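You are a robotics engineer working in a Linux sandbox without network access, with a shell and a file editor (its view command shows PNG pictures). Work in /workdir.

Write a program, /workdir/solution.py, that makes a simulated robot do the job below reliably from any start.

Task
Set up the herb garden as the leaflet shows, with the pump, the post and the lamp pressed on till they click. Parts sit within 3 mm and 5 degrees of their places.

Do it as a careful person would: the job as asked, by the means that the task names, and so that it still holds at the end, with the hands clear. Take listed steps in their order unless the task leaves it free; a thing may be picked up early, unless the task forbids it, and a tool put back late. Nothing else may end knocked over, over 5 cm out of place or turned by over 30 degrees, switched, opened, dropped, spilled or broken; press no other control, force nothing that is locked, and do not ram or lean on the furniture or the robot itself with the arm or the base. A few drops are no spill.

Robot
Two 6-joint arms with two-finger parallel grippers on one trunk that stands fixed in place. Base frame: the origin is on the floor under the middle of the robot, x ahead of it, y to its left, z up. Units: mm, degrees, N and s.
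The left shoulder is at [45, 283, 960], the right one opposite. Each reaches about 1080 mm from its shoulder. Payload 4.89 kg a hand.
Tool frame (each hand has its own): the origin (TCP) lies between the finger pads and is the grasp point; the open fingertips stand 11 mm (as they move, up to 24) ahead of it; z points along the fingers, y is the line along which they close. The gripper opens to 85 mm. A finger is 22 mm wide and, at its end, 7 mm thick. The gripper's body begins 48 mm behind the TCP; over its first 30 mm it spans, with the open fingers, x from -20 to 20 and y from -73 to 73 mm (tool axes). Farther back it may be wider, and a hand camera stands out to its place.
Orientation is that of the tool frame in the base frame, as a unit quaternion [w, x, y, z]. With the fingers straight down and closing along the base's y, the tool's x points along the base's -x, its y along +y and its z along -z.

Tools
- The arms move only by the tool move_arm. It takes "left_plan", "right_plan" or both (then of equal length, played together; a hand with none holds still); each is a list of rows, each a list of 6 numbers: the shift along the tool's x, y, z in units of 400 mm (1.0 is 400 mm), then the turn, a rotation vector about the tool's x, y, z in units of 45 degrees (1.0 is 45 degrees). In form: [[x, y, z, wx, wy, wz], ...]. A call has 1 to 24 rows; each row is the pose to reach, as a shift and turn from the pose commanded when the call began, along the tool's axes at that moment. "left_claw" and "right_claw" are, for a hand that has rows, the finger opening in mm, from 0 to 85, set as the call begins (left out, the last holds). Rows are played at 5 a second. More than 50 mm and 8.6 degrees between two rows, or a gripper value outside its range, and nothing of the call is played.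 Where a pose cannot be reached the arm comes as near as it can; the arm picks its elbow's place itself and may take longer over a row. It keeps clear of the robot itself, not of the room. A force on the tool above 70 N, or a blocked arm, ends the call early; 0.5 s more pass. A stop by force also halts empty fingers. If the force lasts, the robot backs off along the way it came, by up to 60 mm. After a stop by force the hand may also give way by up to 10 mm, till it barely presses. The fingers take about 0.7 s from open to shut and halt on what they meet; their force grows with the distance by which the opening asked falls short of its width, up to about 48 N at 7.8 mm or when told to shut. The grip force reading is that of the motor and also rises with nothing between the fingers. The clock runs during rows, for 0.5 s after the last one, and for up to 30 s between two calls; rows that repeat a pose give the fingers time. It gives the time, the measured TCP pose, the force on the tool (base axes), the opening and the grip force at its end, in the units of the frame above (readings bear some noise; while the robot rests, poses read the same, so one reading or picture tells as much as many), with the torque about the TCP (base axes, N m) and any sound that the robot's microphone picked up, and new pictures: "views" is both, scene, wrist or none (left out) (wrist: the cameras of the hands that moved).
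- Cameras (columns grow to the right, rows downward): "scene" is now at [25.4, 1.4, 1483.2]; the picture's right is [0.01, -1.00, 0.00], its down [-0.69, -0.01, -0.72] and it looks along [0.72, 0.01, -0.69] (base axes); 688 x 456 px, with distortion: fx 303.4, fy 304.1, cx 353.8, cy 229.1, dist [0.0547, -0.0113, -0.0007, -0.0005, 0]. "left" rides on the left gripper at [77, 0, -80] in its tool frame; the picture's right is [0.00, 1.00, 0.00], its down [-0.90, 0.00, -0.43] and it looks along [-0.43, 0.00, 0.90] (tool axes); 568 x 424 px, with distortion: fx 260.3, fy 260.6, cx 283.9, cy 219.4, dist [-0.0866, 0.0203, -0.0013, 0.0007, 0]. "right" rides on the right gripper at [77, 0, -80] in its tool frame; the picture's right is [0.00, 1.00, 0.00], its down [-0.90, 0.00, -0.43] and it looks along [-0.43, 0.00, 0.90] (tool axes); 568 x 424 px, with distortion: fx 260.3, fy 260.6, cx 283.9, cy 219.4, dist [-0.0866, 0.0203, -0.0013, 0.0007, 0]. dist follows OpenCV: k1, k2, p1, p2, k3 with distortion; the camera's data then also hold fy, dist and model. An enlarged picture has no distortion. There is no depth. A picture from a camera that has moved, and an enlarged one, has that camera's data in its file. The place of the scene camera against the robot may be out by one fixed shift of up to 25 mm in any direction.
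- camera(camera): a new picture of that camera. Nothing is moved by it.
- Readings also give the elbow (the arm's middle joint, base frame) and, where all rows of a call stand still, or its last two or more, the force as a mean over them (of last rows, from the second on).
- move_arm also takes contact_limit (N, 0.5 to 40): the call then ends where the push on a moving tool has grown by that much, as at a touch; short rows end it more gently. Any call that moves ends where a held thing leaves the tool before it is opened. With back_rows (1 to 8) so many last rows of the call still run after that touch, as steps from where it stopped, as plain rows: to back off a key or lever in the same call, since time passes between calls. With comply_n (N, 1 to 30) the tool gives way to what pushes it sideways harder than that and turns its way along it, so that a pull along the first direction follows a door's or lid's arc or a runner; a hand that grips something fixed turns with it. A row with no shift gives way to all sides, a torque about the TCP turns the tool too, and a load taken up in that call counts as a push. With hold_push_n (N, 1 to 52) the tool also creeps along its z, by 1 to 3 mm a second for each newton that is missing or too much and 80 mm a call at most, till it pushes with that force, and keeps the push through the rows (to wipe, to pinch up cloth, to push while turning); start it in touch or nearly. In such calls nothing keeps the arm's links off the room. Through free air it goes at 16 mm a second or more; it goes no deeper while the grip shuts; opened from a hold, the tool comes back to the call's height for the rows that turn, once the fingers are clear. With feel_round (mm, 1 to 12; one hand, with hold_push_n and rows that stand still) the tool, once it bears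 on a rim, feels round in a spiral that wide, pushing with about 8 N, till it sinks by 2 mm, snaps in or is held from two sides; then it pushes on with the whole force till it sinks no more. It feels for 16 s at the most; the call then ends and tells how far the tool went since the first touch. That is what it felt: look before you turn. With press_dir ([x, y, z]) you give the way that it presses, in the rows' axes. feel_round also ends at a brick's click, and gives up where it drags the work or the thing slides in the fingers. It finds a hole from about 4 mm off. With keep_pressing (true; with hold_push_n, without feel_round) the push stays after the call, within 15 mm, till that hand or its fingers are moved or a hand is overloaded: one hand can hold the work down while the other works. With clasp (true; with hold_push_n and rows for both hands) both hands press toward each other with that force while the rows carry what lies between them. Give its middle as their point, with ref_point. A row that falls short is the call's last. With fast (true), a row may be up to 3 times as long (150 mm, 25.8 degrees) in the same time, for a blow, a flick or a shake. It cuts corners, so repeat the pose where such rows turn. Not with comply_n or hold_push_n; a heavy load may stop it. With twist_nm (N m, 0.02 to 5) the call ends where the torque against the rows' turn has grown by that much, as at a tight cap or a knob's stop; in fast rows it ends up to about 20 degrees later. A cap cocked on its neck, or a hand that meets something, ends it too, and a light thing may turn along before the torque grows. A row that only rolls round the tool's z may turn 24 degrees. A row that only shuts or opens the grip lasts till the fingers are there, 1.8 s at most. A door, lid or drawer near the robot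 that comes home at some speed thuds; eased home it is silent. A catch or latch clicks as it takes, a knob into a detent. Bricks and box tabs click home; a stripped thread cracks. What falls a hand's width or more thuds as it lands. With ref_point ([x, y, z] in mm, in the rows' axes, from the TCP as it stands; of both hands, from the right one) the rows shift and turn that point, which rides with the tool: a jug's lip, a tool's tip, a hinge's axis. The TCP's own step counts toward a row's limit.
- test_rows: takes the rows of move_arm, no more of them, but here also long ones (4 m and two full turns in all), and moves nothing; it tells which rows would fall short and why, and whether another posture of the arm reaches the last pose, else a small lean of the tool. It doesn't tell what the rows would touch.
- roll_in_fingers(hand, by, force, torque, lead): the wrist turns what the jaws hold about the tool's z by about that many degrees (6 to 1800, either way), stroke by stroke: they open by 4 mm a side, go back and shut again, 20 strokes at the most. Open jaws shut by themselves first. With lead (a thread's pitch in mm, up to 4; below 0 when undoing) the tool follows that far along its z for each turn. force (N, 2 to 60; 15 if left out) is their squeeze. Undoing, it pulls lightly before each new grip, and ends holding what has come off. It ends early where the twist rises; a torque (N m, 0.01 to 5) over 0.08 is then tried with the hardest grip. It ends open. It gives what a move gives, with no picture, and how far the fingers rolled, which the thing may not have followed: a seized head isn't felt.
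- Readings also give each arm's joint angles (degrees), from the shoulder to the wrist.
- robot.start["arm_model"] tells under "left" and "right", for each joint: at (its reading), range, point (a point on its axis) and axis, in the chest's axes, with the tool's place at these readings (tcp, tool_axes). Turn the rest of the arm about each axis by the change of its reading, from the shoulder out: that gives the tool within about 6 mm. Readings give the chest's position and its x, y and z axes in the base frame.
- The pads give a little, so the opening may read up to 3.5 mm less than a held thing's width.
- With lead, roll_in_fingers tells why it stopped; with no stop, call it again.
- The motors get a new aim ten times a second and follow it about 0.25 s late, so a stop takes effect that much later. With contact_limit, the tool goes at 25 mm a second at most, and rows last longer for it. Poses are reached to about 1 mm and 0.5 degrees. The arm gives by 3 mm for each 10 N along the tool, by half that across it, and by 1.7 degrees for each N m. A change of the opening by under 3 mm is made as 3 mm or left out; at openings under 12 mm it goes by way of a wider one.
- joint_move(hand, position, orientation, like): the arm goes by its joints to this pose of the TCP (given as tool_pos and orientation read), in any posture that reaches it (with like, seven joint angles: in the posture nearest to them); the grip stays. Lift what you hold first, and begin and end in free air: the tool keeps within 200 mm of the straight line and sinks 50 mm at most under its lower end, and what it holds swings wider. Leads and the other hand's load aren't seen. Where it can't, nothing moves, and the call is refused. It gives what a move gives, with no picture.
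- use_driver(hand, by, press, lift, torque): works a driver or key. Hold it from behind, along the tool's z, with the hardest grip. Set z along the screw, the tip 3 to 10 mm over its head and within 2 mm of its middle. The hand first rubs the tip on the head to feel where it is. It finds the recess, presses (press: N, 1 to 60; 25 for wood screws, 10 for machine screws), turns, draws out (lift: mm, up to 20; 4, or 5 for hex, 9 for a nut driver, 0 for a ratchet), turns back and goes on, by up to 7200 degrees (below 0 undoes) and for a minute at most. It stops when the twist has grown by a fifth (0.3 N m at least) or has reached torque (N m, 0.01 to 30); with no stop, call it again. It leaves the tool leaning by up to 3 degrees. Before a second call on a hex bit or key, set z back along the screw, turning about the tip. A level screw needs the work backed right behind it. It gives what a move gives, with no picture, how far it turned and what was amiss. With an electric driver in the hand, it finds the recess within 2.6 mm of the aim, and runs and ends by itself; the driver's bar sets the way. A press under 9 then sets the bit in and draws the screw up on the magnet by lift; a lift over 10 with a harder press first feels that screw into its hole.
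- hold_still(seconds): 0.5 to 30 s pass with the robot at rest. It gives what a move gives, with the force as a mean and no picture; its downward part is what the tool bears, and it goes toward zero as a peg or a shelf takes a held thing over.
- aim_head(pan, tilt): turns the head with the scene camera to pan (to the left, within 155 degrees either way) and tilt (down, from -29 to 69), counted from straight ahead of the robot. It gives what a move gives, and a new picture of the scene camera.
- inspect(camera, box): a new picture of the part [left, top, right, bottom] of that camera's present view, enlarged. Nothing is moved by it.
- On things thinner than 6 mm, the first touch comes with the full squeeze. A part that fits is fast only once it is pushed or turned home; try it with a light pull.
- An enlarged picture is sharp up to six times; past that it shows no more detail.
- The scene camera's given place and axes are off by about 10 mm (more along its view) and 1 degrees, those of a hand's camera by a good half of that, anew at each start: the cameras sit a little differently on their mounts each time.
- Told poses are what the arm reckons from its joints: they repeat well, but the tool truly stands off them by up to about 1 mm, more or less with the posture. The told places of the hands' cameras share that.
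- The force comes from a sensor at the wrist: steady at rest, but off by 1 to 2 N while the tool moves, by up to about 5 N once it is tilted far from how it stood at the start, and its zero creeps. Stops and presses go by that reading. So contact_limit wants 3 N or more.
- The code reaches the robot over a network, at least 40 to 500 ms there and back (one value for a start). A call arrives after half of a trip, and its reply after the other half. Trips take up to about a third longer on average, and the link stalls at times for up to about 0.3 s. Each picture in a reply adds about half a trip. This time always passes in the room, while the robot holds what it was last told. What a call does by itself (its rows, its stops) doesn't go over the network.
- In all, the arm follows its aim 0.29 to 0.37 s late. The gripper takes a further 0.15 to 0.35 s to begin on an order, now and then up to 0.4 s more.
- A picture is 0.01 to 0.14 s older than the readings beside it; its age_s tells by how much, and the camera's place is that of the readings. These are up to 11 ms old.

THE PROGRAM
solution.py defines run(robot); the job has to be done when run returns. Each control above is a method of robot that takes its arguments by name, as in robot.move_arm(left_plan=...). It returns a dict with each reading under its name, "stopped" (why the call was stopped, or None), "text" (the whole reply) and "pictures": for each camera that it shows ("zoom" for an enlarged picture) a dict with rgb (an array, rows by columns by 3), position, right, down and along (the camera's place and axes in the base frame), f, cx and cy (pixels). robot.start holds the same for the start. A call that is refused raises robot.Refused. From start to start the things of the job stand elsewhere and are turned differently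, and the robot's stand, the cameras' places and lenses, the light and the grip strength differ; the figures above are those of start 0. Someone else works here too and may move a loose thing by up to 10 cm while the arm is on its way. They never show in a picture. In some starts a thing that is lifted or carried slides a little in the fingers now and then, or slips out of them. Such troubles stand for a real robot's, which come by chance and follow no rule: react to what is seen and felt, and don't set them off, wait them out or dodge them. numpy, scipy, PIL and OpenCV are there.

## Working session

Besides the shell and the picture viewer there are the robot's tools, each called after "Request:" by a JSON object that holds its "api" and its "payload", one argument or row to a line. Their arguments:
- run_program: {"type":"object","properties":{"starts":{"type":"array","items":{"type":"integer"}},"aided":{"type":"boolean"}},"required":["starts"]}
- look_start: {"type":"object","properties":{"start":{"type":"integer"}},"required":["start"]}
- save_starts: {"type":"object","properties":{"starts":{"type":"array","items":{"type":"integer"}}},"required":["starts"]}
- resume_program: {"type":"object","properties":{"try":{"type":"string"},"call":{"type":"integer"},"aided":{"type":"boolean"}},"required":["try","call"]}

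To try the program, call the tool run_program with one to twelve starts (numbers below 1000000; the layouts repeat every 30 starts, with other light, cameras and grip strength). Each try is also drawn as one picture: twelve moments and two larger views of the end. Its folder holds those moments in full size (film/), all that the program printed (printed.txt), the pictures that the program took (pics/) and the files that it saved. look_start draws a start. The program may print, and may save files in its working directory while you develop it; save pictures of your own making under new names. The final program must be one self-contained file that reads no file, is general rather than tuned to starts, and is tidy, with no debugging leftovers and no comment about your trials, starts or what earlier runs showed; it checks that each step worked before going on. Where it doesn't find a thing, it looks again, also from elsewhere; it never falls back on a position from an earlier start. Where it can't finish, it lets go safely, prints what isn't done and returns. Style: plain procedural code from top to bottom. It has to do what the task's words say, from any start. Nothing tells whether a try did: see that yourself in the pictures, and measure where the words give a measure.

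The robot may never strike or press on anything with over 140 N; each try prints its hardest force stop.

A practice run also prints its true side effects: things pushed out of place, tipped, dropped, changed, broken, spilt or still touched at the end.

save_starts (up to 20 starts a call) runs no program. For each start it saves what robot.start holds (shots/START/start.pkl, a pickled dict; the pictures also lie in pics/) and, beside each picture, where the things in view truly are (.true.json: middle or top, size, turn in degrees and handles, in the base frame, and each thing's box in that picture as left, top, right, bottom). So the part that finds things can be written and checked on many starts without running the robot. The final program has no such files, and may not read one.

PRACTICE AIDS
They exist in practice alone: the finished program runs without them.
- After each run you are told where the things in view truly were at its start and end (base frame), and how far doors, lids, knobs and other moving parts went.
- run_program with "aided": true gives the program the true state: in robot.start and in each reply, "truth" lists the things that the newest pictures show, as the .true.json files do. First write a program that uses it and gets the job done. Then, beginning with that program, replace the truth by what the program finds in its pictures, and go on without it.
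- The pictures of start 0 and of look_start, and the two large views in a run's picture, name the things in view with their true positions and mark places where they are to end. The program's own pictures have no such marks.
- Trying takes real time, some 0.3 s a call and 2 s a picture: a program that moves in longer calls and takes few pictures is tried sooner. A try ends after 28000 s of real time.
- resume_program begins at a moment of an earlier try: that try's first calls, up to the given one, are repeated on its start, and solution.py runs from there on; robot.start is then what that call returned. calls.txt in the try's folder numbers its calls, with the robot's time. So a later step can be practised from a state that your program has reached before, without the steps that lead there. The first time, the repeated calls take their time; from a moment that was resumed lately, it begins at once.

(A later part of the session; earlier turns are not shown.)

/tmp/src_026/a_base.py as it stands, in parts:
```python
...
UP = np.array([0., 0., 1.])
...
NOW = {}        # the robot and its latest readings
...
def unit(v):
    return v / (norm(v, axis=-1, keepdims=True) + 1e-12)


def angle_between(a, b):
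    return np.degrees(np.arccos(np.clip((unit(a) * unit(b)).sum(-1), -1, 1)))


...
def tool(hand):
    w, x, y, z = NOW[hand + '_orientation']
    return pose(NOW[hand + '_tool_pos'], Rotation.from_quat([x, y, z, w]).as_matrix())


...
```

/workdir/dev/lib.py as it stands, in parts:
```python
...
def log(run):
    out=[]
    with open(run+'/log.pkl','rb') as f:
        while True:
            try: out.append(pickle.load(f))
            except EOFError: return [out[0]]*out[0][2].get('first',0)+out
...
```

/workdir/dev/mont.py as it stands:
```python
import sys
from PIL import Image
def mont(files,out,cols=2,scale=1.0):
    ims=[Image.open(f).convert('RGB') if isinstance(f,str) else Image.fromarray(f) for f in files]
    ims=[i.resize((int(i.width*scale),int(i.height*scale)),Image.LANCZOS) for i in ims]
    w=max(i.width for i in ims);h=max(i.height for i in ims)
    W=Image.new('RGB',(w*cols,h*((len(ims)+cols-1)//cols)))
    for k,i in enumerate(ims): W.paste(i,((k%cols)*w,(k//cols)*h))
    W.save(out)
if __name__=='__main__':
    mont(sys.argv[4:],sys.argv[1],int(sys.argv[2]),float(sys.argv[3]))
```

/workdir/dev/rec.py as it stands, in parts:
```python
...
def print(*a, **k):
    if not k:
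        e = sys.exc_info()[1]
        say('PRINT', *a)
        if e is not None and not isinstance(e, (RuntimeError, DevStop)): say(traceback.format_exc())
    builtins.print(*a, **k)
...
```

```bash
cd /workdir && cat src/i_run.py; cat dev/rec.py; cat dev/lib.py; cat tr.sh draw.sh resume.sh sheet.sh dev.sh build.sh
```

```text
# ---------------------------------------------------------------- bringing the tank within reach

def strain_at(places, usable):
    """For tank poses, how awkward the hands' poses will be when they fit the parts."""
    strains = [least_strain(hand, kind, places @ pose(PLACE[kind]), *usable[kind]) - free
               for hand, kind, free in (('left', 'deck', 24), ('right', 'post', 24), ('left', 'lamp', 26))]
    tools, _, awkward = holds('green')
    strains += [least_strain(hand, 'pump', places @ pose(PLACE['pump']), tools[::24], awkward[::24]) - 12 for hand in SIDE]
    holes = [least_strain('right', 'green', places @ shift(*hole, -44), tools[::24], awkward[::24]) for hole in HOLES + [FILL_HOLE]]
    return np.maximum(strains + [np.max(holes, 0) - 24], 0).sum(0)


def tank_path(goal):
    start = where('tank')
    angle = yaw_of(inv(start) @ goal)
    return np.array([flat(start[:3, 3] + k * (goal - start)[:3, 3], yaw_of(start) + k * angle) for k in np.linspace(0, 1, 9)])


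def tank_hold(goal):
    """The easiest hold by the socket that carries the tank to goal: awkwardness, hand, hold and width."""
    best, path = (99,), tank_path(goal)
    for hand in SIDE:
        solids = obstacles(known('tank'))
        for hold, width, awkward in zip(*holds('tank')):
            poses = path @ hold
            if awkward < best[0] and np.abs(np.diff(wrist_spin(hand, poses))).max() < 90 \
                    and room_at(hand, poses, width, 16, solids).min() > 5:
                best = (awkward, hand, hold, width)
    return best


def better_place():
    """The nearest free place for the tank from which all parts can be fitted with ease, or None if it may stay."""
    usable = {}
    for hand, kind in (('left', 'deck'), ('right', 'post'), ('left', 'lamp')):
        merits = hold_options(hand, known(kind)[0])[3]
        tools, _, awkward = holds(kind)
        usable[kind] = tools[merits > merits.max() - 9], awkward[merits > merits.max() - 9]
    start = where('tank')
    moves = grid(range(-240, 61, 20), range(-140, 141, 20), range(-60, 61, 15))
    costs = 8 + .06 * norm(moves[:, :2], axis=1) + .2 * np.abs(moves[:, 2])
    solids = obstacles(known('tank'))[1:] + [solid(where('corner'), (-490, 0, 0), (500, 3000, 3000))]
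    balls = balls_of('tank', np.eye(4))[:, :3]
    room = min(gaps(apply(start, balls), solids).min() - 5, 15)
    least, best = strain_at(start[None], usable)[0], None
    for (x, y, angle), cost in zip(moves[np.argsort(costs)], np.sort(costs)):
        goal = shift(x, y, 0) @ start @ turn('z', angle)
        if cost < least and gaps(apply(goal, balls), solids).min() > 26:
            cost += strain_at(goal[None], usable)[0]
            if cost < least and min(gaps(apply(T, balls), solids).min() for T in raised(tank_path(goal), 8)) > room:
                cost += .2 * tank_hold(goal)[0] + 1000 * (tank_hold(goal)[0] > 36)
                least, best = min((least, best), (cost, goal), key=lambda option: option[0])
    return best


def shift_tank():
    """Carry the empty tank a little way, just clear of the table, if the arms cannot serve it where it stands."""
    goal = better_place()
    if goal is None:
        return
    _, hand, hold, width = tank_hold(goal)
    measure_garden(hand)
    travel(hand, backed(where('tank') @ hold, 55), width + 16)
    fit_garden([snap(hand, apply(where('tank'), SOCKET), 300)])
    slide(hand, where('tank') @ hold, 4, contact_limit=6)
    if difference(tool(hand), where('tank') @ hold)[0] < 4 and clasp(hand, 'tank', where('tank'), width):
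        slide(hand, raised(tool(hand), 14), 3)
        slide(hand, raised(goal @ hold, 12), 8)
        slide(hand, raised(goal @ hold, -3), 2)
        move_garden('tank', release(hand))
        where('tank')[:] = flat((*where('tank')[:2, 3], LEVEL['tank']), yaw_of(where('tank')))
    else:
        slide(hand, backed(tool(hand), 55), 12, grip=width + 16)
    measure_garden(hand)


# ---------------------------------------------------------------- the job

STEPS = ([('pump', None), ('deck', None)] + list(zip(['green'] * 3 + ['yellow'] * 2, HOLES)) + [('plug', hole) for hole in HOLES]
         + [('dome', hole) for hole in HOLES] + [('cap', FILL_HOLE), ('post', None), ('lamp', None)])


def deck_sits(hand):
    """Look whether the deck lies level on the rim, and follow the tank if it was drawn along. Returns its pose, or None."""
    place = place_of('deck', None)
    pictures = look(hand, place[:3, 3], 260, 380, 2)
    T, score = best_fit(pictures, 'deck', [place], (FREE, FREE, 2, 1, 1, FREE), CLOSE)
    if score < .45 or T[2, 3] > place[2, 3] + 4.5 or angle_between(T[:3, 2], UP) > 1.2:
        return None
    move_garden('tank', flat((*T[:2, 3], LEVEL['tank']), yaw_of(T)))
    return flat(T[:3, 3], yaw_of(T))


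def sits(hand, kind, hole):
    """Look whether a thing that has been let go sits in its place. Returns its pose, or None."""
    shown = {'plug': 54, 'post': 36}.get(kind, SUNK.get(kind, -999))
    point = (0, 0, 170 if kind == 'post' else max(shown, 0))
    slack = (1, 1, 1, .5, .5, FIXED if kind in PROFILE else 1)

    def outline(eye):
        rows = outline_of(kind)(eye)
        return rows[rows[:, 2] >= shown - .1]

    for close in (True, False) if kind in SUNK else (False,):
        target = apply(place_of(kind, hole), point)
        pictures = [snap(hand, target, 200)] if close else look(hand, target, 260, 340, 2)
        if not close:
            fit_garden(pictures)
        place = place_of(kind, hole)
        T = refine(pictures, place, outline, slack, CLOSE[1:])
        off = apply(T, point) - apply(place, point)
        if support(pictures, T, outline) > .45 and max(norm(off[:2]), abs(off[2])) < 3 and difference(T, place)[1] < 4:
            return place
    return None


def free_spot(hand):
    """The nearest tool pose that puts what a hand holds on the bare table."""
    here = tool(hand)
    balls = np.vstack([gripper_balls(85), load_balls(hand)])
    drop = (apply(here, balls[:, :3])[:, 2] - balls[:, 3]).min() - TABLE
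    poses = np.array([shift(x - here[0, 3], y - here[1, 3], -drop) @ here for x, y in grid(range(680, 1000, 20), range(-500, 500, 20))])
    room = np.minimum(clearance(hand, poses, balls, surroundings(hand)[1:]), 30) - .02 * norm(poses[:, :3, 3] - here[:3, 3], axis=1)
    return poses[np.argmax(room - 100 * ~(reachable(hand, poses, 5) & reachable(hand, raised(poses, 100), 5)))]


def set_down(hand):
    """Put a held thing down: a large one back where it came from, a small one on the table."""
    load = HELD[hand]
    goal = load['from'] @ inv(load['pose']) if load['kind'] not in PROFILE and load['from'][2, 3] < 800 else free_spot(hand)
    try:
        travel(hand, raised(goal, 60))
        slide(hand, raised(goal, -4), 3, contact_limit=6)
    except RuntimeError:
        if hand not in HELD:
            return
        slide(hand, raised(tool(hand), TABLE - tool(hand)[2, 3]), 4, contact_limit=5)
    note(load['kind'], release(hand))


def settled(hand, kind, hole):
    """Press a thing home where it needs that, and check that it sits in its place. Returns its pose, or None."""
    if kind in CLICKS and clicked() or kind in ('plug', 'cap') + CLICKS and tamp(hand, kind, hole):
        return place_of(kind, hole)
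    return deck_sits(hand) if kind == 'deck' else sits(hand, kind, hole)


def fit(kind, hole):
    """One step of the leaflet: fetch a thing, put it in its place and see that it sits there. Tells whether that is sure."""
    hand = 'left' if kind in ('deck', 'lamp') else 'right'
    spot = None if known(kind, fitted=False) else np.mean(AREA[hand], 0)
    for _ in range(6):
        try:
            if spot is not None:
                search(hand, kind, spot)
            hand, thing = choose(known(kind, fitted=False), place_of(kind, hole))
            spot = middle_of(kind, thing['pose'])
            if kind in ('deck', 'lamp'):
                measure_garden(hand)
            if not pick(hand, thing, place_of(kind, hole)):
                continue
            if way_up(thing['pose']) != 'top':
                hand = hand_over(hand, place_of(kind, hole))
            insert(hand, kind, hole)
            thing = note(kind, release(hand))
            T = settled(hand, kind, hole)
            forget([thing])
            count, spot = len(known(kind)), None
            if T is None:
                seen_near(hand, kind, thing['pose'][:3, 3])
            if len(known(kind)) <= count:
                note(kind, place_of(kind, hole) if T is None else T, fitted=True)
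                return T is not None
        except Exception as trouble:
            print('Trying again, as', trouble)
            spot = None if HELD else tool(hand)[:3, 3]
            for holder in list(HELD):
                set_down(holder)
            if spot is None and not known(kind, fitted=False):
                spot = tool(hand)[:3, 3]
    raise RuntimeError('the %s could not be fitted' % kind)


def run(robot):
    NOW.update(robot.start, robot=robot, sounds=[])
    MOUNT.update(left=DRAWN_MOUNT, right=DRAWN_MOUNT)
    checks = []
    try:
        survey()
        shift_tank()
        for kind, hole in STEPS:
            checks.append(fit(kind, hole))
    except Exception as trouble:
        print('Stopped, as %s. Not fitted: %s.' % (trouble, ', '.join(kind for kind, _ in STEPS[len(checks):])))
    for hand in SIDE:
        try:
            if hand in HELD:
                set_down(hand)
            park(hand)
        except Exception as trouble:
            print('The %s hand stays where it is, as %s.' % (hand, trouble))
    if not all(checks):
        print('Put in, but not seen to sit right: %s.' % ', '.join(step[0] for step, sure in zip(STEPS, checks) if not sure))
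    elif len(checks) == len(STEPS):
        print('The herb garden is set up.')

import pickle, time as _time, traceback
from PIL import Image
np.set_printoptions(precision=1, suppress=True, linewidth=200)
import sys, builtins
class DevStop(BaseException): pass
def print(*a, **k):
    if not k:
        e = sys.exc_info()[1]
        say('PRINT', *a)
        if e is not None and not isinstance(e, (RuntimeError, DevStop)): say(traceback.format_exc())
    builtins.print(*a, **k)
class Rec:
    def __init__(s, robot):
        s.r = robot; s.start = robot.start; s.Refused = robot.Refused; s.n = globals().get('FIRST', 0); s.last = dict(robot.start)
        s.keep('start', {}, robot.start)
    def keep(s, name, kw, r):
        d = {k: v for k, v in r.items() if k not in('pictures',)}
        d['pictures'] = {c: {a: b for a, b in p.items() if a != 'rgb'} for c, p in (r.get('pictures') or {}).items()}
        for c, p in (r.get('pictures') or {}).items():
            fn = f'p{s.n:03d}_{c}.png'; d['pictures'][c]['file'] = fn
            Image.fromarray(p['rgb']).save(fn, compress_level=1)
        d['state'] = {k: v for k, v in {**s.last, **d}.items() if k.startswith(('left_', 'right_')) or k == 'time'}
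        d['first'] = globals().get('FIRST', 0); d['mem'] = (MOUNT, WOOD, THINGS, HELD)
        with open('log.pkl', 'ab') as f: pickle.dump((name, kw, d), f)
        if (r.get('stopped') and 'as much as was asked' not in r['stopped']) or r.get('heard'): say('  !', name, 'stopped=%s' % str(r.get('stopped'))[11:60], [s.last.get(h + '_tool_pos') and np.array(r[h + '_tool_pos']) for h in SIDE if h + '_plan' in kw], 'heard=%s' % r.get('heard'))
        s.n += 1
    def __getattr__(s, name):
        f = getattr(s.r, name)
        def g(**kw):
            if s.n > LIMIT[0] or sum(TROUBLE) > LIMIT[1]: raise DevStop('dev stop')
            r = f(**kw); s.keep(name, kw, r)
            s.last.update({k: v for k, v in r.items() if k != 'pictures'})
            return r
        return g
DEPTH = [0]; LIMIT = [1100, 4]; TROUBLE = []
def say(*a):
    with open('trace.txt', 'a') as f: print('%3d %4.0f' % (getattr(NOW.get('robot'), 'n', 0), NOW.get('time', 0)), ' ' * DEPTH[0] + ' '.join(map(str, a)), file=f)
def brief(v):
    if isinstance(v, np.ndarray) and v.shape == (4, 4): return '<%.1f %.1f %.1f y%.1f t%.1f>' % (*v[:3, 3], yaw_of(v), angle_between(v[:3, 2], UP))
    if isinstance(v, dict): return 'pic' if 'rgb' in v else v['kind'] + brief(v['pose'])
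    if isinstance(v, (list, tuple)): return '[' + ' '.join(map(brief, v[:4])) + ']'
    if isinstance(v, (float, np.floating)): return '%.2f' % v
    return '' if callable(v) else str(v)
def traced(name, enter=True, extra=None):
    f = globals()[name]
    def g(*a, **k):
        if name == 'fit': TROUBLE.clear()
        if name == 'search': TROUBLE.append(1)
        if enter: say(name, *map(brief, a))
        DEPTH[0] += 1
        try: r = f(*a, **k)
        finally: DEPTH[0] -= 1
        if r is not None or extra: say('=' + name, brief(r), extra(*a) if extra else '')
        return r
    globals()[name] = g
def vec(D): return np.r_[D[:3,3],Rotation.from_matrix(D[:3,:3]).as_rotvec(degrees=True)]
def state(hand, *a): return '%s F%s w%.1f g%.0f' % (brief(tool(hand)), np.array(NOW[hand + '_wrist_force']), opening(hand), NOW[hand + '_gripper_force'])
LAST = {}
def keeping(name):
    f = globals()[name]
    def g(*a, **k):
        LAST[name] = f(*a, **k); return LAST[name]
    globals()[name] = g
for _n in ('support', 'belief', 'best_fit', 'refine'): keeping(_n)
for _n in ('fit', 'search', 'pick', 'hand_over', 'insert', 'measure_garden', 'set_down', 'shift_tank'): traced(_n)
for _n in ('choose', 'better_place', 'meeting', 'match_fingers', 'line_up'): traced(_n, False)
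for _n in ('clasp', 'press', 'release', 'tamp'): traced(_n, False, state)
traced('find_large', False, lambda p, k, *a: '%s %s' % (k, brief(LAST['best_fit'])))
traced('list_parts', False, lambda p, k, *a: brief(known(k, fitted=False)))
traced('fit_loose', False, lambda p, t: '%s s%.2f b%.2f' % (brief(t), LAST['support'], LAST.get('belief', 0)))
traced('fit_garden', False, lambda *a: '%s s%.2f' % (brief(where('tank')), LAST['support']))
traced('fit_seat', False, lambda *a: brief(LAST['best_fit']))
traced('lower', False, state)
traced('seen_near'); traced('deck_sits', False, lambda *a: brief(LAST['best_fit']))
traced('fit_load', False, lambda p, *a: brief(HELD[p['hand']]))
keeping('sits')
traced('sits', False, lambda h, k, hole: 's%.2f %s' % (LAST['support'], vec(inv(place_of(k, hole)) @ LAST['refine'])))
_run = run
def run(robot):
    try: _run(Rec(robot))
    except DevStop: print('dev stop')
    print('cpu %.0f' % _time.process_time())
import sys,glob,pickle,os,time; sys.path.insert(0,'/workdir/dev')
from PIL import Image
from mont import mont
for f in sorted(glob.glob('/workdir/src/*.py')): exec(compile(open(f).read(),f,'exec'))
np.set_printoptions(precision=2,suppress=True,linewidth=170)
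def log(run):
    out=[]
    with open(run+'/log.pkl','rb') as f:
        while True:
            try: out.append(pickle.load(f))
            except EOFError: return [out[0]]*out[0][2].get('first',0)+out
def pic(run,L,i):
    n,kw,d=L[i]; p=dict(d['pictures']['zoom']); p['rgb']=np.array(Image.open(run+'/'+p['file']))
    NOW.update(d['state']); q=prepared(kw['camera'],p); q['told']=pose(p['position'],np.c_[p['right'],p['down'],p['along']])@inv(DRAWN_MOUNT); q['call']=i; q['state']=d['state']; return q
def pics(run):
    L=log(run); return [pic(run,L,i) for i,(n,kw,d) in enumerate(L) if n=='inspect' and kw['camera']!='scene']
def truths(run):
    seen={}
    for n,kw,d in log(run):
        for t in d.get('truth') or []: seen[(t['name'],tuple(t['centre']))]=t
    return list(seen.values())
def u8(p): return np.clip(p['rgb'],0,255).astype('u1')
def dots(im,p,P,col=(255,0,255),k=1):
    for u,v in (project(p,P)+.5)*k-.5:
        if abs(u)<1e4 and abs(v)<1e4: cv2.circle(im,(int(u*8),int(v*8)),5,col,-1,cv2.LINE_AA,3)
    return im
RUNS={s:'/workdir/runs/%03d_start%d'%(14 if s==0 else 15 if s<=10 else 16 if s<=20 else 17,s) for s in range(30)}
TR=pickle.load(open('/workdir/dev/truth.pkl','rb'))
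def tr(s,name): return [t for t in TR[s] if name in t['name']]
def vec(D): return np.r_[D[:3,3],Rotation.from_matrix(D[:3,:3]).as_rotvec(degrees=True)]
def mv(h): return vec(inv(DRAWN_MOUNT)@MOUNT[h])
def plane(p,T,w,h,res=2,g=20):
    u,v=np.meshgrid(np.arange(-w*res,w*res+1)/res,-np.arange(-h*res,h*res+1)/res)
    im=np.nan_to_num(sample(p['rgb'],project(p,apply(T,np.stack([u,v,0*u],-1))))).astype('u1'); o=im.copy()
    if not g: return im
    for a in range(-(w//g)*g,w+1,g):
        cv2.line(o,(int((a+w)*res),0),(int((a+w)*res),9999),(255,0,255) if a==0 else (0,255,255),1); cv2.putText(im,str(a),(int((a+w)*res)+1,10),0,.33,(255,0,0))
    for a in range(-(h//g)*g,h+1,g):
        cv2.line(o,(0,int((h-a)*res)),(9999,int((h-a)*res)),(255,0,255) if a==0 else (0,255,255),1); cv2.putText(im,str(a),(0,int((h-a)*res)-1),0,.33,(255,0,0))
    return (.7*im+.3*o).astype('u1')
def tri(obs):
    M=0;b=0
    for p,uv in obs:
        C=camera(p); d=unit(C[:3,:3]@np.r_[(np.array(uv)-p['centre'])/p['f'],1]); N=np.eye(3)-np.outer(d,d); M=M+N; b=b+N@C[:3,3]
    return np.linalg.solve(M,b)
def onz(p,uv,z):
    C=camera(p); d=C[:3,:3]@np.r_[(np.array(uv)-p['centre'])/p['f'],1]; return C[:3,3]+d*(z-C[2,3])/d[2]
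def calib(s,P): match_fingers(P[0]); match_fingers(P[9])
def u8(p): return np.clip(np.nan_to_num(p['rgb'],nan=128),0,255).astype('u1')
def survey(s):
    P=pics(RUNS[s]); calib(s,P)
    return [p if i in(0,9) else blanked(p,finger_bodies(p['tool'],85)) for i,p in enumerate(P)]

def overlay(p,kind,T,span=110,size=220,extra=()):
    c=project(p,middle_of(kind,T)); k=size/(span*p['f']/norm(camera(p)[:3,3]-T[:3,3]))
    M=np.array([[k,0,size/2-k*c[0]],[0,k,size/2-k*c[1]]]); im=cv2.warpAffine(u8(p),M,(size,size),flags=cv2.INTER_CUBIC)
    for kind,T,col in [(kind,T,(255,0,255))]+list(extra):
        rows=outline_of(kind)(apply(inv(T),camera(p)[:3,3]))
        for u,v in project(p,apply(T,rows[:,:3]))@M[:,:2].T+M[:,2]:
            if abs(u)<1e4 and abs(v)<1e4: cv2.circle(im,(int(u*8),int(v*8)),5,col,-1,cv2.LINE_AA,3)
    return im

def restore(L,i):
    d=L[i][2]; m,w,t,h=d['mem']; MOUNT.update(m); WOOD.update(w); THINGS[:]=t; HELD.clear(); HELD.update(h); NOW.update(d['state'])
def shot(run,L,i):
    restore(L,i); p=pic(run,L,i); h=p['hand']; return blanked(p,finger_bodies(tool(h),opening(h)))
def setup(s):
    W,Pa=pickle.load(open('/workdir/dev/w%d.pkl'%s,'rb')); THINGS[:]=[{'kind':k,'pose':T,'fitted':k=='tank'} for k,T in W.items()]+Pa
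    for h in SIDE: NOW[h+'_tool_pos']=[490,340*SIDE[h],1090]; NOW[h+'_orientation']=[0,0,1,0]; NOW[h+'_opening']=85
def sheet(run,calls,cols=3,scale=.75,out='/workdir/v/a.png'):
    fs=[f for c in calls for f in sorted(glob.glob('%s/p%03d_*.png'%(run,c)))]
    save([cv2.putText(np.array(Image.open(f).convert('RGB')),os.path.basename(f)[1:4],(5,25),0,.8,(255,0,0),2) for f in fs],cols,scale,out)
def save(ims,cols=3,scale=1,out='/workdir/v/a.png'):
    if os.path.exists(out): os.remove(out)
    h=max(i.shape[0] for i in ims); w=max(i.shape[1] for i in ims); M=np.zeros((-(-len(ims)//cols)*h,cols*w,3),'u1')
    for k,i in enumerate(ims): M[k//cols*h:k//cols*h+i.shape[0],k%cols*w:k%cols*w+i.shape[1]]=i
    Image.fromarray(cv2.resize(M,None,fx=scale,fy=scale,interpolation=cv2.INTER_AREA)).save(out)
def drawn(run,L,i,after=True):
    restore(L,i); p=pic(run,L,i); im=u8(p); im=(255*(im/255.)**.7).astype('u1'); h=p['hand']; restore(L,min(i+after,len(L)-1))
    items=[(t['kind'],t['pose'],(255,0,255)) for t in THINGS if t['kind'] not in('corner','leaflet','card','rack')]
    if h in HELD: items.append((HELD[h]['kind'],p['tool']@HELD[h]['pose'],(0,255,0)))
    for kind,T,col in items:
        rows=outline_of(kind)(apply(inv(T),camera(p)[:3,3])); P=apply(T,rows[:,:3]); dots(im,p,P[apply(inv(camera(p)),P)[:,2]>10],col)
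    return cv2.putText(im,str(i),(5,25),0,.8,(255,0,0),2)
#!/bin/bash
# tr.sh run from to
awk -v a=$2 -v b=$3 '$1>=a && $1<=b && $1 ~ /^[0-9]+$/' /workdir/runs/$1/trace.txt | cut -c1-${4:-150}
#!/bin/bash
# draw.sh cols scale run:call ...   (call is snapped to the last inspect call at or before it)
c=$1; s=$2; shift 2; rm -f /workdir/v/a.png
python3 -c "
exec(open('/workdir/dev/lib.py').read()); ims=[]
for a in '$*'.split():
    r,cs=a.split(':'); r=sorted(glob.glob('/workdir/runs/'+r))[-1]; L=log(r); ims+=[drawn(r,L,max(i for i in range(min(int(c)+1,len(L))) if L[i][0]=='inspect')) for c in cs.split(',')]
save(ims,$c,$s)"
#!/bin/bash
# resume.sh run call [extra files]
cd /workdir; r=$1; c=$2; shift 2
python3 - <<P
exec(open('/workdir/dev/lib.py').read())
import base64
L=log('/workdir/runs/$r'); first=0; d=L[min($c-first+1,len(L)-1)][2]
lens={h:{k:v for k,v in p.items() if k in('f','cx','cy')} for h,p in log(sorted(glob.glob('/workdir/runs/*_'+'$r'.split('_')[1]+'/p000_left.png'))[-1][:-14])[0][2]['pictures'].items()}
open('/workdir/dev/mem.py','w').write('''
import base64
def survey():
    (m, w, t, h), lens, state = pickle.loads(base64.b64decode(%r))
    MOUNT.update(m); WOOD.update(w); THINGS[:] = t; HELD.update(h)
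    for k, v in state.items(): NOW.setdefault(k, v)
    NOW['robot'].start = dict(NOW['robot'].start, pictures={k: dict(p, rgb=np.zeros((424, 568, 3))) for k, p in lens.items()})
    STEPS[:len(known(fitted=True)) - 1] = []
def shift_tank(): pass
FIRST = $c
''' % base64.b64encode(pickle.dumps((d['mem'],lens,L[$c-first][2]['state']))))
P
./dev.sh dev/mem.py "$@"
#!/bin/bash
# sheet.sh runprefix cols scale calls...
r=$(ls -d /workdir/runs/$1 | tail -1); c=$2; s=$3; shift 3
python3 -c "exec(open('/workdir/dev/lib.py').read()); sheet('$r',[int(v) for v in '$*'.split()],$c,$s)"
#!/bin/bash
cd /workdir; ./build.sh src/*.py dev/rec.py "$@"
#!/bin/bash
# ./build.sh files... -> solution.py
cd /workdir; cat "$@" > solution.py; python3 -m py_compile solution.py
```

View /workdir/start0/pics/000_scene.png

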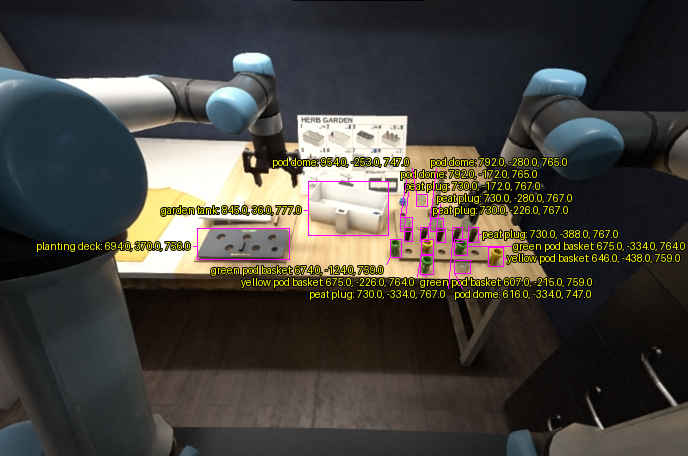

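```bash
cd /workdir && ls runs | tail -30; ls runs/027_start74 | head -30; cat dev/ed.py; cat dev/q1.py; ./tr.sh 027_start74 0 400 170 | tail -60
```

```text
017_start24
017_start25
017_start26
017_start27
017_start28
017_start29
018_start0
019_start0
020_start2
020_start29
020_start5
021_start2
021_start29
022_start2
023_start2
023_start29
023_start9
024_start9
025_start9
026_start34
026_start36
026_start40
027_start63
027_start64
027_start66
027_start70
027_start74
027_start76
027_start83
027_start88
calls.txt
film
film.png
log.pkl
p000_left.png
p000_right.png
p000_scene.png
p003_zoom.png
p005_zoom.png
p007_zoom.png
p009_zoom.png
p011_zoom.png
p013_zoom.png
p016_zoom.png
p018_zoom.png
p020_zoom.png
p022_zoom.png
p024_zoom.png
p026_zoom.png
p028_zoom.png
p030_zoom.png
p038_zoom.png
p040_zoom.png
p044_zoom.png
p046_zoom.png
p049_zoom.png
p053_zoom.png
p058_zoom.png
p060_zoom.png
p068_zoom.png
def sub(f,a,b):
    import glob
    f=glob.glob('/workdir/src/'+f+'*')[0] if '/' not in f else f
    s=open(f).read(); assert s.count(a)==1,(f,s.count(a),a); open(f,'w').write(s.replace(a,b))
def redo(f,name,text):
    import glob,re
    f=glob.glob('/workdir/src/'+f+'*')[0]; s=open(f).read()
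    m=re.search(r'^def %s\(.*?(?=\n\n\n|\n*\Z)'%name,s,re.S|re.M); assert m,name
    open(f,'w').write(s[:m.start()]+text.strip('\n')+s[m.end():])
exec(open('/workdir/dev/lib.py').read())
for s in map(int,sys.argv[1:]):
    setup(s); g=better_place()
    if g is not None: move_garden('tank',g)
    t=known('pump')[0]; T=t['pose']; tools,widths,sp,m=hold_options('right',t); k=m.argmax(); P=T@tools[k]
    room=max(room_at('right',P[None],widths[k],x,obstacles([t]))[0] for x in (8,16))
    tl,w,aw=holds('pump'); pl=[placeable(h,'pump',place_of('pump',None),tl,w)[::24].round().astype(int) for h in ('left','right')]
    print(s,middle_of('pump',T).round(),'ax',round(np.degrees(np.arctan2(T[1,2],T[0,2]))),round(angle_between(T[:3,2],UP)),'post',(where('post')[:2,3]-middle_of('pump',T)[:2]).round(),'room %.0f lean %.0f'%(room,angle_between(P[:3,2],-UP)),'seat',place_of('pump',None)[:2,3].round(),*pl,flush=True)
 69  180    =fit_load 0.85 pump<20.6 0.0 70.4 y32.3 t156.0>
 69  180    =fit_garden True [<964.9 367.8 760.7 y-20.5 t8.3> 0.81]
 71  182    =fit_load 0.78 pump<20.5 -0.1 70.4 y32.3 t156.0>
 71  182    =fit_seat True [<815.9 48.5 823.9 y-176.9 t0.0> 0.99]
 72  185   =line_up <906.2 76.1 814.7 y-146.9 t156.0> 
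 73  187   =lower 9.37 <906.6 76.0 824.1 y-147.3 t156.1> F[ 1.1  0.  -0.1] w27.5 g60
 74  204   =press None <907.0 76.8 820.2 y-146.7 t155.9> F[-2.5 -1.3  7.4] w27.3 g60
 75  207   =press None <908.7 77.2 819.6 y-145.7 t154.8> F[-1.1  0.7 24.4] w27.3 g60
 76  209   =press None <909.4 77.5 818.2 y-145.7 t154.2> F[-0.1  2.7 31.5] w27.3 g59
 77  212   =press None <909.4 77.7 815.4 y-145.5 t153.8> F[-2.4  3.1 40.2] w27.3 g60
 78  214   =press None <909.4 77.6 814.6 y-145.4 t153.4> F[-5.1  3.8 47.3] w27.3 g60
 79  218  =release <920.4 84.8 742.5 y-175.5 t2.6> <910.1 78.7 838.7 y-145.6 t155.8> F[ 0.3 -0.3 -0.7] w38.0 g0
 82  226   =press None <913.0 80.0 839.3 y-145.5 t155.3> F[-3.3  0.4 23.3] w0.0 g49
 83  229   =press None <912.7 78.9 839.1 y-145.5 t155.1> F[-5.1  1.2 33.2] w0.0 g50
 84  231   =press None <912.6 78.0 838.9 y-145.5 t155.1> F[-6.   0.6 39.2] w0.0 g50
 85  234   =press None <912.4 77.3 838.8 y-145.4 t154.9> F[-7.7 -0.6 46.9] w0.0 g50
 86  236  =tamp False <914.6 84.1 850.7 y-145.8 t156.3> F[ 1.  -0.1 -0.4] w0.0 g48
 91  246   =fit_garden True [<815.9 48.5 823.9 y-176.9 t0.0> 0.99]
 91  246  =sits None s0.45 [-1.7 -1.2  1.2  0.2 -0.4 -0. ]
 91  246  seen_near left pump [920.4  84.8 742.5]
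 97  260   =list_parts None [pump<919.2 82.7 737.4 y-0.0 t0.3>]
 97  260  =seen_near True 
 97  260  =choose [left pump<919.2 82.7 737.4 y-0.0 t0.3>] 
 97  260  pick left pump<919.2 82.7 737.4 y-0.0 t0.3> <914.1 81.1 742.7 y-176.8 t0.1>
100  271   =fit_loose False pump<919.2 82.7 737.4 y-0.0 t0.3> s0.53 b0.38
100  271  =pick False 
100  271  search left pump [919.4  82.7 771.4]
100  271   seen_near left pump [919.4  82.7 771.4]
107  286    =list_parts None [pump<917.8 83.0 737.8 y0.0 t0.2>]
107  286   =seen_near True 
107  286  =choose [left pump<917.8 83.0 737.8 y0.0 t0.2>] 
107  286  pick left pump<917.8 83.0 737.8 y0.0 t0.2> <914.1 81.1 742.7 y-176.8 t0.1>
109  291   =fit_loose False pump<917.8 83.0 737.8 y0.0 t0.2> s0.45 b0.33
109  291  =pick False 
109  291  search left pump [917.9  83.1 771.8]
109  291   seen_near left pump [917.9  83.1 771.8]
116  306    =list_parts None [pump<920.9 84.3 737.6 y-0.0 t0.3>]
116  306   =seen_near True 
116  306  =choose [left pump<920.9 84.3 737.6 y-0.0 t0.3>] 
116  306  pick left pump<920.9 84.3 737.6 y-0.0 t0.3> <914.1 81.1 742.7 y-176.8 t0.1>
118  310   =fit_loose False pump<920.9 84.3 737.6 y-0.0 t0.3> s0.50 b0.37
118  310  =pick False 
118  310  search left pump [921.   84.2 771.6]
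118  310   seen_near left pump [921.   84.2 771.6]
124  324    =list_parts None [pump<918.1 82.7 737.6 y0.0 t0.3>]
124  324   =seen_near True 
124  324  =choose [left pump<918.1 82.7 737.6 y0.0 t0.3>] 
124  324  pick left pump<918.1 82.7 737.6 y0.0 t0.3> <914.1 81.1 742.7 y-176.8 t0.1>
127  336   =fit_loose False pump<918.1 82.7 737.6 y0.0 t0.3> s0.56 b0.44
127  336  =pick False 
127  336  search left pump [918.1  82.8 771.6]
127  336   seen_near left pump [918.1  82.8 771.6]
133  349    =list_parts None [pump<918.3 83.1 737.5 y0.0 t0.2>]
133  349   =seen_near True 
133  349  =choose [left pump<918.3 83.1 737.5 y0.0 t0.2>] 
133  349  pick left pump<918.3 83.1 737.5 y0.0 t0.2> <914.1 81.1 742.7 y-176.8 t0.1>
136  361   =fit_loose False pump<918.3 83.1 737.5 y0.0 t0.2> s0.51 b0.40
136  361  =pick False 
136  361 PRINT Stopped, as the pump could not be fitted. Not fitted: pump, deck, green, green, green, yellow, yellow, plug, plug, plug, plug, plug, dome, dome, dome, dome
138  368 PRINT cpu 39
```

```bash
cd /workdir && cat > dev/pr1.py <<'E'
exec(open('/workdir/dev/lib.py').read())
for run in sorted(glob.glob('/workdir/runs/02[3-7]_*')):
    try: L=log(run)
    except Exception as e: continue
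    prev=None
    for i,(n,kw,d) in enumerate(L):
        if n=='move_arm' and 'hold_push_n' in kw and 'feel_round' not in kw:
            h='left' if 'left_plan' in kw else 'right'
            held=d['mem'][3].get(h)
            if not held or held['kind']=='deck': continue
            if prev!=i-1: NOW.update(L[i-1][2]['state']); T0=tool(h); print(run[-11:],i,held['kind'],h[0],'slant %.0f'%angle_between(T0[:3,2],-UP),end=' ')
            prev=i; NOW.update(d['state']); T=tool(h)
            lean=unit(T0[:3,2]*[1,1,0]); side=np.cross(UP,lean); D=(T-T0)[:3,3]; R=Rotation.from_matrix(T[:3,:3]@T0[:3,:3].T).as_rotvec(degrees=True); F=np.array(NOW[h+'_wrist_force'])
            print('| %d: d %.1f %.1f %.1f r %.1f %.1f f %.0f %.0f%s'%(kw['hold_push_n'],D@lean,D@side,D[2],R@side,R@lean,F@lean,F@side,' SNAP' if d.get('heard') else ''),end=' ')
            if i+1>=len(L) or 'hold_push_n' not in L[i+1][1]: print()
E
python3 dev/pr1.py
```

```text
/023_start2 61 pump l slant 0 | 22: d 0.1 0.1 0.0 r -0.2 0.0 f -6 -3 | 28: d 0.3 0.1 -3.9 r -0.1 -0.1 f -6 -7 SNAP 
023_start29 43 pump r slant 23 | 22: d -0.8 0.2 -2.7 r -0.6 -0.2 f -1 -3 SNAP 
/023_start9 85 pump l slant 1 | 22: d -0.4 0.4 -3.8 r -0.1 -0.0 f 3 -1 | 28: d -0.5 0.3 -7.9 r 0.3 0.1 f 7 -0 SNAP 
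/023_start9 480 post r slant 0 | 22: d 1.1 0.4 -1.3 r -0.1 0.1 f 2 -1 SNAP 
/023_start9 523 lamp l slant 1 | 18: d -0.3 -0.2 -4.2 r 0.4 0.4 f 1 -2 | 26: d -0.3 -0.1 -4.3 r 0.5 0.2 f 2 -2 | 34: d -0.1 -0.2 -5.4 r 0.5 -0.0 f 3 -2 SNAP 
026_start34 77 pump l slant 13 | 24: d -0.4 -0.2 -2.4 r -0.3 0.1 f 0 3 SNAP 
026_start40 75 pump l slant 0 | 24: d -1.5 0.2 -2.4 r 0.1 -0.1 f 4 5 SNAP 
027_start63 59 pump l slant 0 | 24: d -0.5 -0.2 -2.0 r -0.0 0.2 f 3 5 SNAP 
027_start64 90 pump l slant 13 | 24: d -0.1 -0.5 -0.3 r -0.1 0.3 f 2 6 | 32: d -0.8 -0.7 -3.4 r -0.4 0.3 f -1 7 SNAP 
027_start64 376 post r slant 1 | 24: d -0.3 0.1 -0.3 r 0.0 0.2 f -0 -2 | 32: d -1.0 -0.2 -1.3 r 0.0 0.3 f -2 -3 SNAP 
027_start64 403 lamp l slant 12 | 24: d -0.5 -0.4 -0.6 r -0.6 0.3 f -1 1 | 32: d -0.8 -0.8 -1.9 r -0.6 0.3 f -1 1 SNAP 
027_start70 74 pump l slant 1 | 24: d 0.6 -0.0 -1.3 r 0.4 0.2 f -1 -7 SNAP 
027_start70 338 post r slant 24 | 24: d -0.6 0.5 -1.3 r -0.2 -0.1 f -2 -2 SNAP 
027_start70 362 lamp l slant 1 | 24: d -0.3 -0.1 -0.9 r 0.1 -0.2 f -0 1 | 32: d -0.6 -0.1 -1.7 r -0.2 -0.3 f 0 2 | 40: d -0.5 -0.2 -2.2 r -0.1 -0.3 f 1 2 SNAP 
027_start74 74 pump l slant 24 | 24: d 1.6 -0.6 -0.6 r -1.2 0.0 f -1 1 | 32: d 2.4 -0.7 -2.0 r -1.7 -0.1 f 1 2 | 40: d 2.5 -0.6 -4.8 r -2.1 -0.1 f -0 4 | 48: d 2.4 -0.6 -5.6 r -2.5 -0.0 f -2 6 
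027_start83 60 pump l slant 0 | 24: d 0.5 -0.4 -2.8 r -0.1 0.2 f -2 1 SNAP 
027_start83 361 post r slant 12 | 24: d -0.3 -0.3 -1.0 r -0.2 0.1 f 1 -1 SNAP 
027_start83 387 lamp l slant 0 | 24: d -0.2 -0.2 -1.2 r -0.1 0.1 f 2 -1 SNAP 
```

```bash
cd /workdir && grep -h "=sits" runs/027_*/trace.txt runs/026_*/trace.txt | awk '{print $4,$5,$6,$7,$8,$9,$10,$11,$12,$13,$14,$15,$16}' | tail -42 | cut -c1-100; grep -H -B3 "slipped" runs/0[12]*/trace.txt | cut -c6-150 | tail -40
```

```text
<893.3 78.9 781.3 y2.4 t0.0> s0.81 [-0.6 0.1 -0.5 -0. -0.2 0. ]
<768.2 23.3 781.5 y2.5 t0.1> s0.83 [ 0.1 0.2 0.2 -0.1 0. -0.
<853.8 28.4 781.9 y2.7 t0.1> s0.78 [ 0.1 -0.2 0.1 0. 0. -0.
<723.5 71.3 829.5 y2.5 t0.1> s0.60 [ 0.2 -0.1 -0.2 0. 0. 0.
<808.2 76.2 829.8 y2.6 t0.1> s0.56 [ 0.2 0. -0.4 -0.1 0. -0.
<894.2 80.1 829.3 y2.8 t0.1> s0.84 [ 0.1 0.1 0.2 0. -0. 0.
<767.4 23.5 829.8 y2.6 t0.1> s0.54 [ 0.6 -0.6 0.1 0. 0. 0.
<853.4 27.6 828.8 y2.6 t0.1> s0.63 [-0.4 -0.1 -0.2 -0. -0. -0. ]
None s0.45 [-1.7 -1.2 1.2 0.2 -0.4 -0. ]    
<882.4 109.0 781.7 y178.6 t0.0> s0.76 [-0.4 -0.3 -0. 0.1 -0.1 0. ]
<797.5 111.8 782.1 y178.5 t0.0> s0.78 [-0.1 0. -0.1 0. -0. 0. ]
<711.0 113.6 782.3 y178.5 t0.0> s0.83 [ 0.1 0.4 -0.2 -0.1 0.1 -0.
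<841.0 160.6 782.0 y178.4 t0.0> s0.82 [ 0.3 -0.4 -0.1 0.1 0.1 0.
<754.0 162.5 782.0 y178.6 t0.0> s0.82 [ 0.6 -0.1 -0.5 0. 0.2 0.
<881.0 109.5 830.1 y178.6 t0.0> s0.75 [-0.4 -0.1 -0.2 0. -0. -0. ]
<795.7 112.0 829.6 y178.6 t0.1> s0.73 [ 0.3 0.1 -0.1 0. 0. -0.
<710.1 113.7 829.4 y178.5 t0.1> s0.55 [-0.3 0.2 -0.2 -0. -0. -0. ]
<838.2 159.5 829.3 y178.8 t0.0> s0.70 [-0.4 -0. 0.5 0. -0. -0. ]
<753.9 162.4 829.2 y178.6 t0.0> s0.72 [ 0.6 -0.2 -0.3 0. 0. 0.
<768.4 5.5 830.4 y-179.2 t0.1> s0.88 [ 0.3 -0. 0.4 0.1 -0. -0.3]
<854.1 -16.5 782.6 y-179.1 t0.2> s0.80 [-0.3 -0.2 -0. 0.1 -0.1 0. ]
<768.7 -18.0 782.4 y-179.1 t0.1> s0.81 [-0.1 -0.1 -0.1 0. 0. -0. ]
<683.3 -19.8 783.1 y-179.1 t0.1> s0.81 [-0.1 -0.4 0.1 0.1 -0. 0. ]
<809.9 32.2 782.5 y-179.1 t0.2> s0.83 [ 0.3 -0.1 -0.1 0. 0.1 0.
<725.5 30.6 782.6 y-179.1 t0.1> s0.79 [-0.1 0.1 -0. -0. 0. -0. ]
<853.5 -16.3 830.2 y-179.1 t0.1> s0.79 [ 0.1 -0.2 -0.6 0.1 -0. -0.
<768.4 -18.6 830.3 y-179.2 t0.0> s0.65 [ 0.1 -0.5 -0.3 -0. -0. -0.
<682.9 -19.5 830.4 y-179.1 t0.1> s0.64 [ 0.3 -0.4 -0.6 0. 0.1 -0.
None s0.40 [ 1.3 -0.9 0.1 0.1 0.1 -0. ]   
<849.5 30.6 829.7 y-178.9 t0.1> s0.61 [ 0.5 0.3 -0.6 -0. 0. -0.
None s0.86 [ 3.1 0.8 1.2 -0.1 -0. -0.1]    
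<808.8 51.0 830.2 y2.2 t0.0> s0.84 [ 0.2 0.7 -1.2 -0. 0. 0.2]
<723.0 72.2 782.3 y2.2 t0.0> s0.87 [-0.1 0.2 0.1 -0. -0. 0. ]
<808.5 74.7 782.1 y2.2 t0.0> s0.87 [ 0.3 -0.1 -0. 0. 0. -0.
<892.2 78.7 781.5 y2.0 t0.1> s0.80 [ 0.2 0.2 0.1 -0.1 0. 0.
<767.3 23.3 781.9 y2.2 t0.0> s0.82 [ 0.2 -0. 0.1 0. 0. 0.
<852.0 27.0 782.0 y2.2 t0.1> s0.81 [-0. -0.1 0.1 -0. -0. 0. ]
<722.3 72.1 829.7 y2.1 t0.1> s0.49 [-0.1 -0.1 -0.5 -0. -0. 0. ]
<808.4 74.6 829.6 y2.2 t0.1> s0.61 [ 0.8 -0.3 -0.3 0. 0. -0.
<892.0 77.9 830.1 y2.2 t0.1> s0.73 [-0.3 -0.9 -0.1 0. -0. 0. ]
<767.8 22.8 830.0 y2.2 t0.1> s0.60 [ 0.6 -0.6 -0.2 0. -0. -0.
<850.9 28.2 829.7 y2.3 t0.1> s0.66 [-0.7 1. -0.3 -0. -0. 0. ]
027_start63/trace.txt-313  783   =lower 14.21 <675.8 109.4 881.6 y154.5 t167.4> F[ 0.7 -0.7  0.7] w36.5 g8
027_start63/trace.txt-315  786   =lower 15.21 <677.9 111.2 882.6 y155.0 t167.7> F[-0.3 -1.2  1.7] w35.9 g9
027_start63/trace.txt-316  787      ! move_arm stopped=row 3 (right hand): the held thing left the tool; [array([676.8, 112.4, 878.9])] heard=Non
027_start63/trace.txt:317  788  PRINT Trying again, as the dome has slipped out of the right hand

027_start66/trace.txt- 52  126    =fit_load 0.83 pump<-0.5 0.1 73.7 y44.9 t179.9>
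027_start66/trace.txt- 52  126    =fit_garden True [<889.8 405.4 758.2 y78.0 t12.1> 0.82]
027_start66/trace.txt- 52  126      ! move_arm stopped=row 4 (left hand): the held thing left the tool;  [array([713.2, 120. , 842.3])] heard=Non
027_start66/trace.txt: 53  129  PRINT Trying again, as the pump has slipped out of the left hand

027_start76/trace.txt- 55  127   =fit_load 0.83 pump<16.5 -0.0 15.1 y90.2 t90.0>
027_start76/trace.txt- 55  127   =meeting [<780.0 -143.0 907.8 y105.4 t50.0> <0.0 0.0 72.9 y45.0 t180.0> 28.00] 
027_start76/trace.txt- 55  127     ! move_arm stopped=row 6 (right hand): the held thing left the tool; [array([ 961.7, -366.8,  957.1])] heard=N
027_start76/trace.txt: 56  134  PRINT Trying again, as the pump has slipped out of the right hand

027_start76/trace.txt- 75  176   =fit_load 0.48 pump<17.2 -0.1 16.4 y-70.4 t78.2>
027_start76/trace.txt- 75  176   =meeting [<789.8 178.2 908.4 y15.4 t54.9> <-0.0 0.0 72.9 y180.0 t180.0> 28.00] 
027_start76/trace.txt- 76  187     ! move_arm stopped=row 5 (right hand): the held thing left the tool; [array([865.1,  23.3, 995.3])] heard=thud
027_start76/trace.txt: 77  189  PRINT Trying again, as the pump has slipped out of the right hand
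```

```bash
cd /workdir && for r in runs/023_start9 runs/026_* runs/027_*; do echo -n "$r: "; awk '/ fit /{k=$4} /=lower/{if(k!="pump"&&k!="post"&&k!="lamp"){t=$9; sub(/>/,"",t); sub(/t/,"",t); printf "%s%.1f/%.0f ", substr(k,1,1), $4, 180-t}}' $r/trace.txt; echo; done; ./draw.sh 3 .6 027_start74:71,89,91,100 027_start66:55,60
```

```text
runs/023_start9: 
runs/026_start34: d0.7/0 g2.4/12 g2.4/0 g2.4/0 y2.0/1 y2.1/0 p8.1/12 p8.0/0 p8.3/0 p7.6/0 p8.1/0 d6.4/12 d-1.5/12 d-1.8/0 d-1.7/0 d9.6/1 d9.1/1 d10.0/1 d8.8/0 d8.7/0 d9.5/0 d9.4/1 d10.0/0 d7.9/1 d9.3/0 d14.7/1 d7.4/0 d8.5/1 d8.7/0 d10.0/1 d6.7/0 d15.0/0 d14.4/1 d5.3/1 d5.3/0 d6.2/1 d6.9/0 d13.4/1 d11.3/0 d12.8/1 d9.2/0 d2.4/1 d30.3/0 d26.3/0 d25.6/0 d25.6/0 d25.5/0 d25.5/0 d25.1/0 d24.8/0 d26.7/0 d25.2/0 d25.4/0 d25.5/0 d25.2/0 d25.0/0 d24.9/0 d7.1/0 d9.6/0 d6.5/0 d6.5/0 d6.5/0 d9.1/0 d9.0/0 d6.3/0 d6.3/0 d6.1/0 d6.2/0 d6.1/0 d6.3/0 d8.9/0 d8.8/0 d-1.6/12 
runs/026_start36: 
runs/026_start40: d6.2/0 d0.9/0 g2.2/0 g2.5/12 g1.9/24 y2.1/0 y2.0/12 p7.7/1 p8.1/12 p7.9/24 p8.0/0 p7.5/12 d-0.9/12 d-1.2/12 d3.4/24 d-0.8/0 d2.3/12 c8.3/24 
runs/027_start63: d5.5/0 g2.1/12 g2.0/1 g1.9/0 y1.8/0 y2.0/0 p8.3/12 p8.3/0 p7.4/0 p8.3/0 p7.8/0 d8.4/12 d1.1/12 d0.3/0 d-1.1/13 d7.1/0 d-2.2/0 d13.2/12 d14.2/13 d15.2/12 
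runs/027_start64: d1.2/1 g2.1/12 g1.6/0 g1.9/0 y2.2/0 y2.5/0 p8.3/11 p7.6/0 p7.8/1 p8.0/0 p8.4/0 d-2.1/0 d-1.3/0 d6.9/1 d0.7/1 d-1.8/0 d6.7/12 d7.7/12 d-0.8/12 c-1.6/1 
runs/027_start66: 
runs/027_start70: d6.8/1 g2.4/1 g1.8/12 g2.9/24 y1.6/0 y2.2/12 p8.4/12 p7.9/12 p8.0/24 p8.1/0 p7.6/12 d-1.2/0 d-0.9/12 d6.5/24 d-1.2/24 d-0.8/0 d7.3/12 d-1.0/12 c7.8/24 
runs/027_start74: 
runs/027_start76: 
runs/027_start83: d6.6/0 g1.8/24 g1.8/12 g1.3/0 y2.3/24 y1.8/12 p7.8/24 p7.7/12 p6.9/0 p7.8/24 p7.5/24 d6.0/24 d-2.1/24 d6.2/12 d-0.9/12 d-0.6/0 d7.0/36 d6.4/36 d6.5/35 d5.9/36 d6.0/35 d5.5/36 d5.1/36 d4.3/36 d-1.1/12 c-0.9/24 
runs/027_start88: 
```

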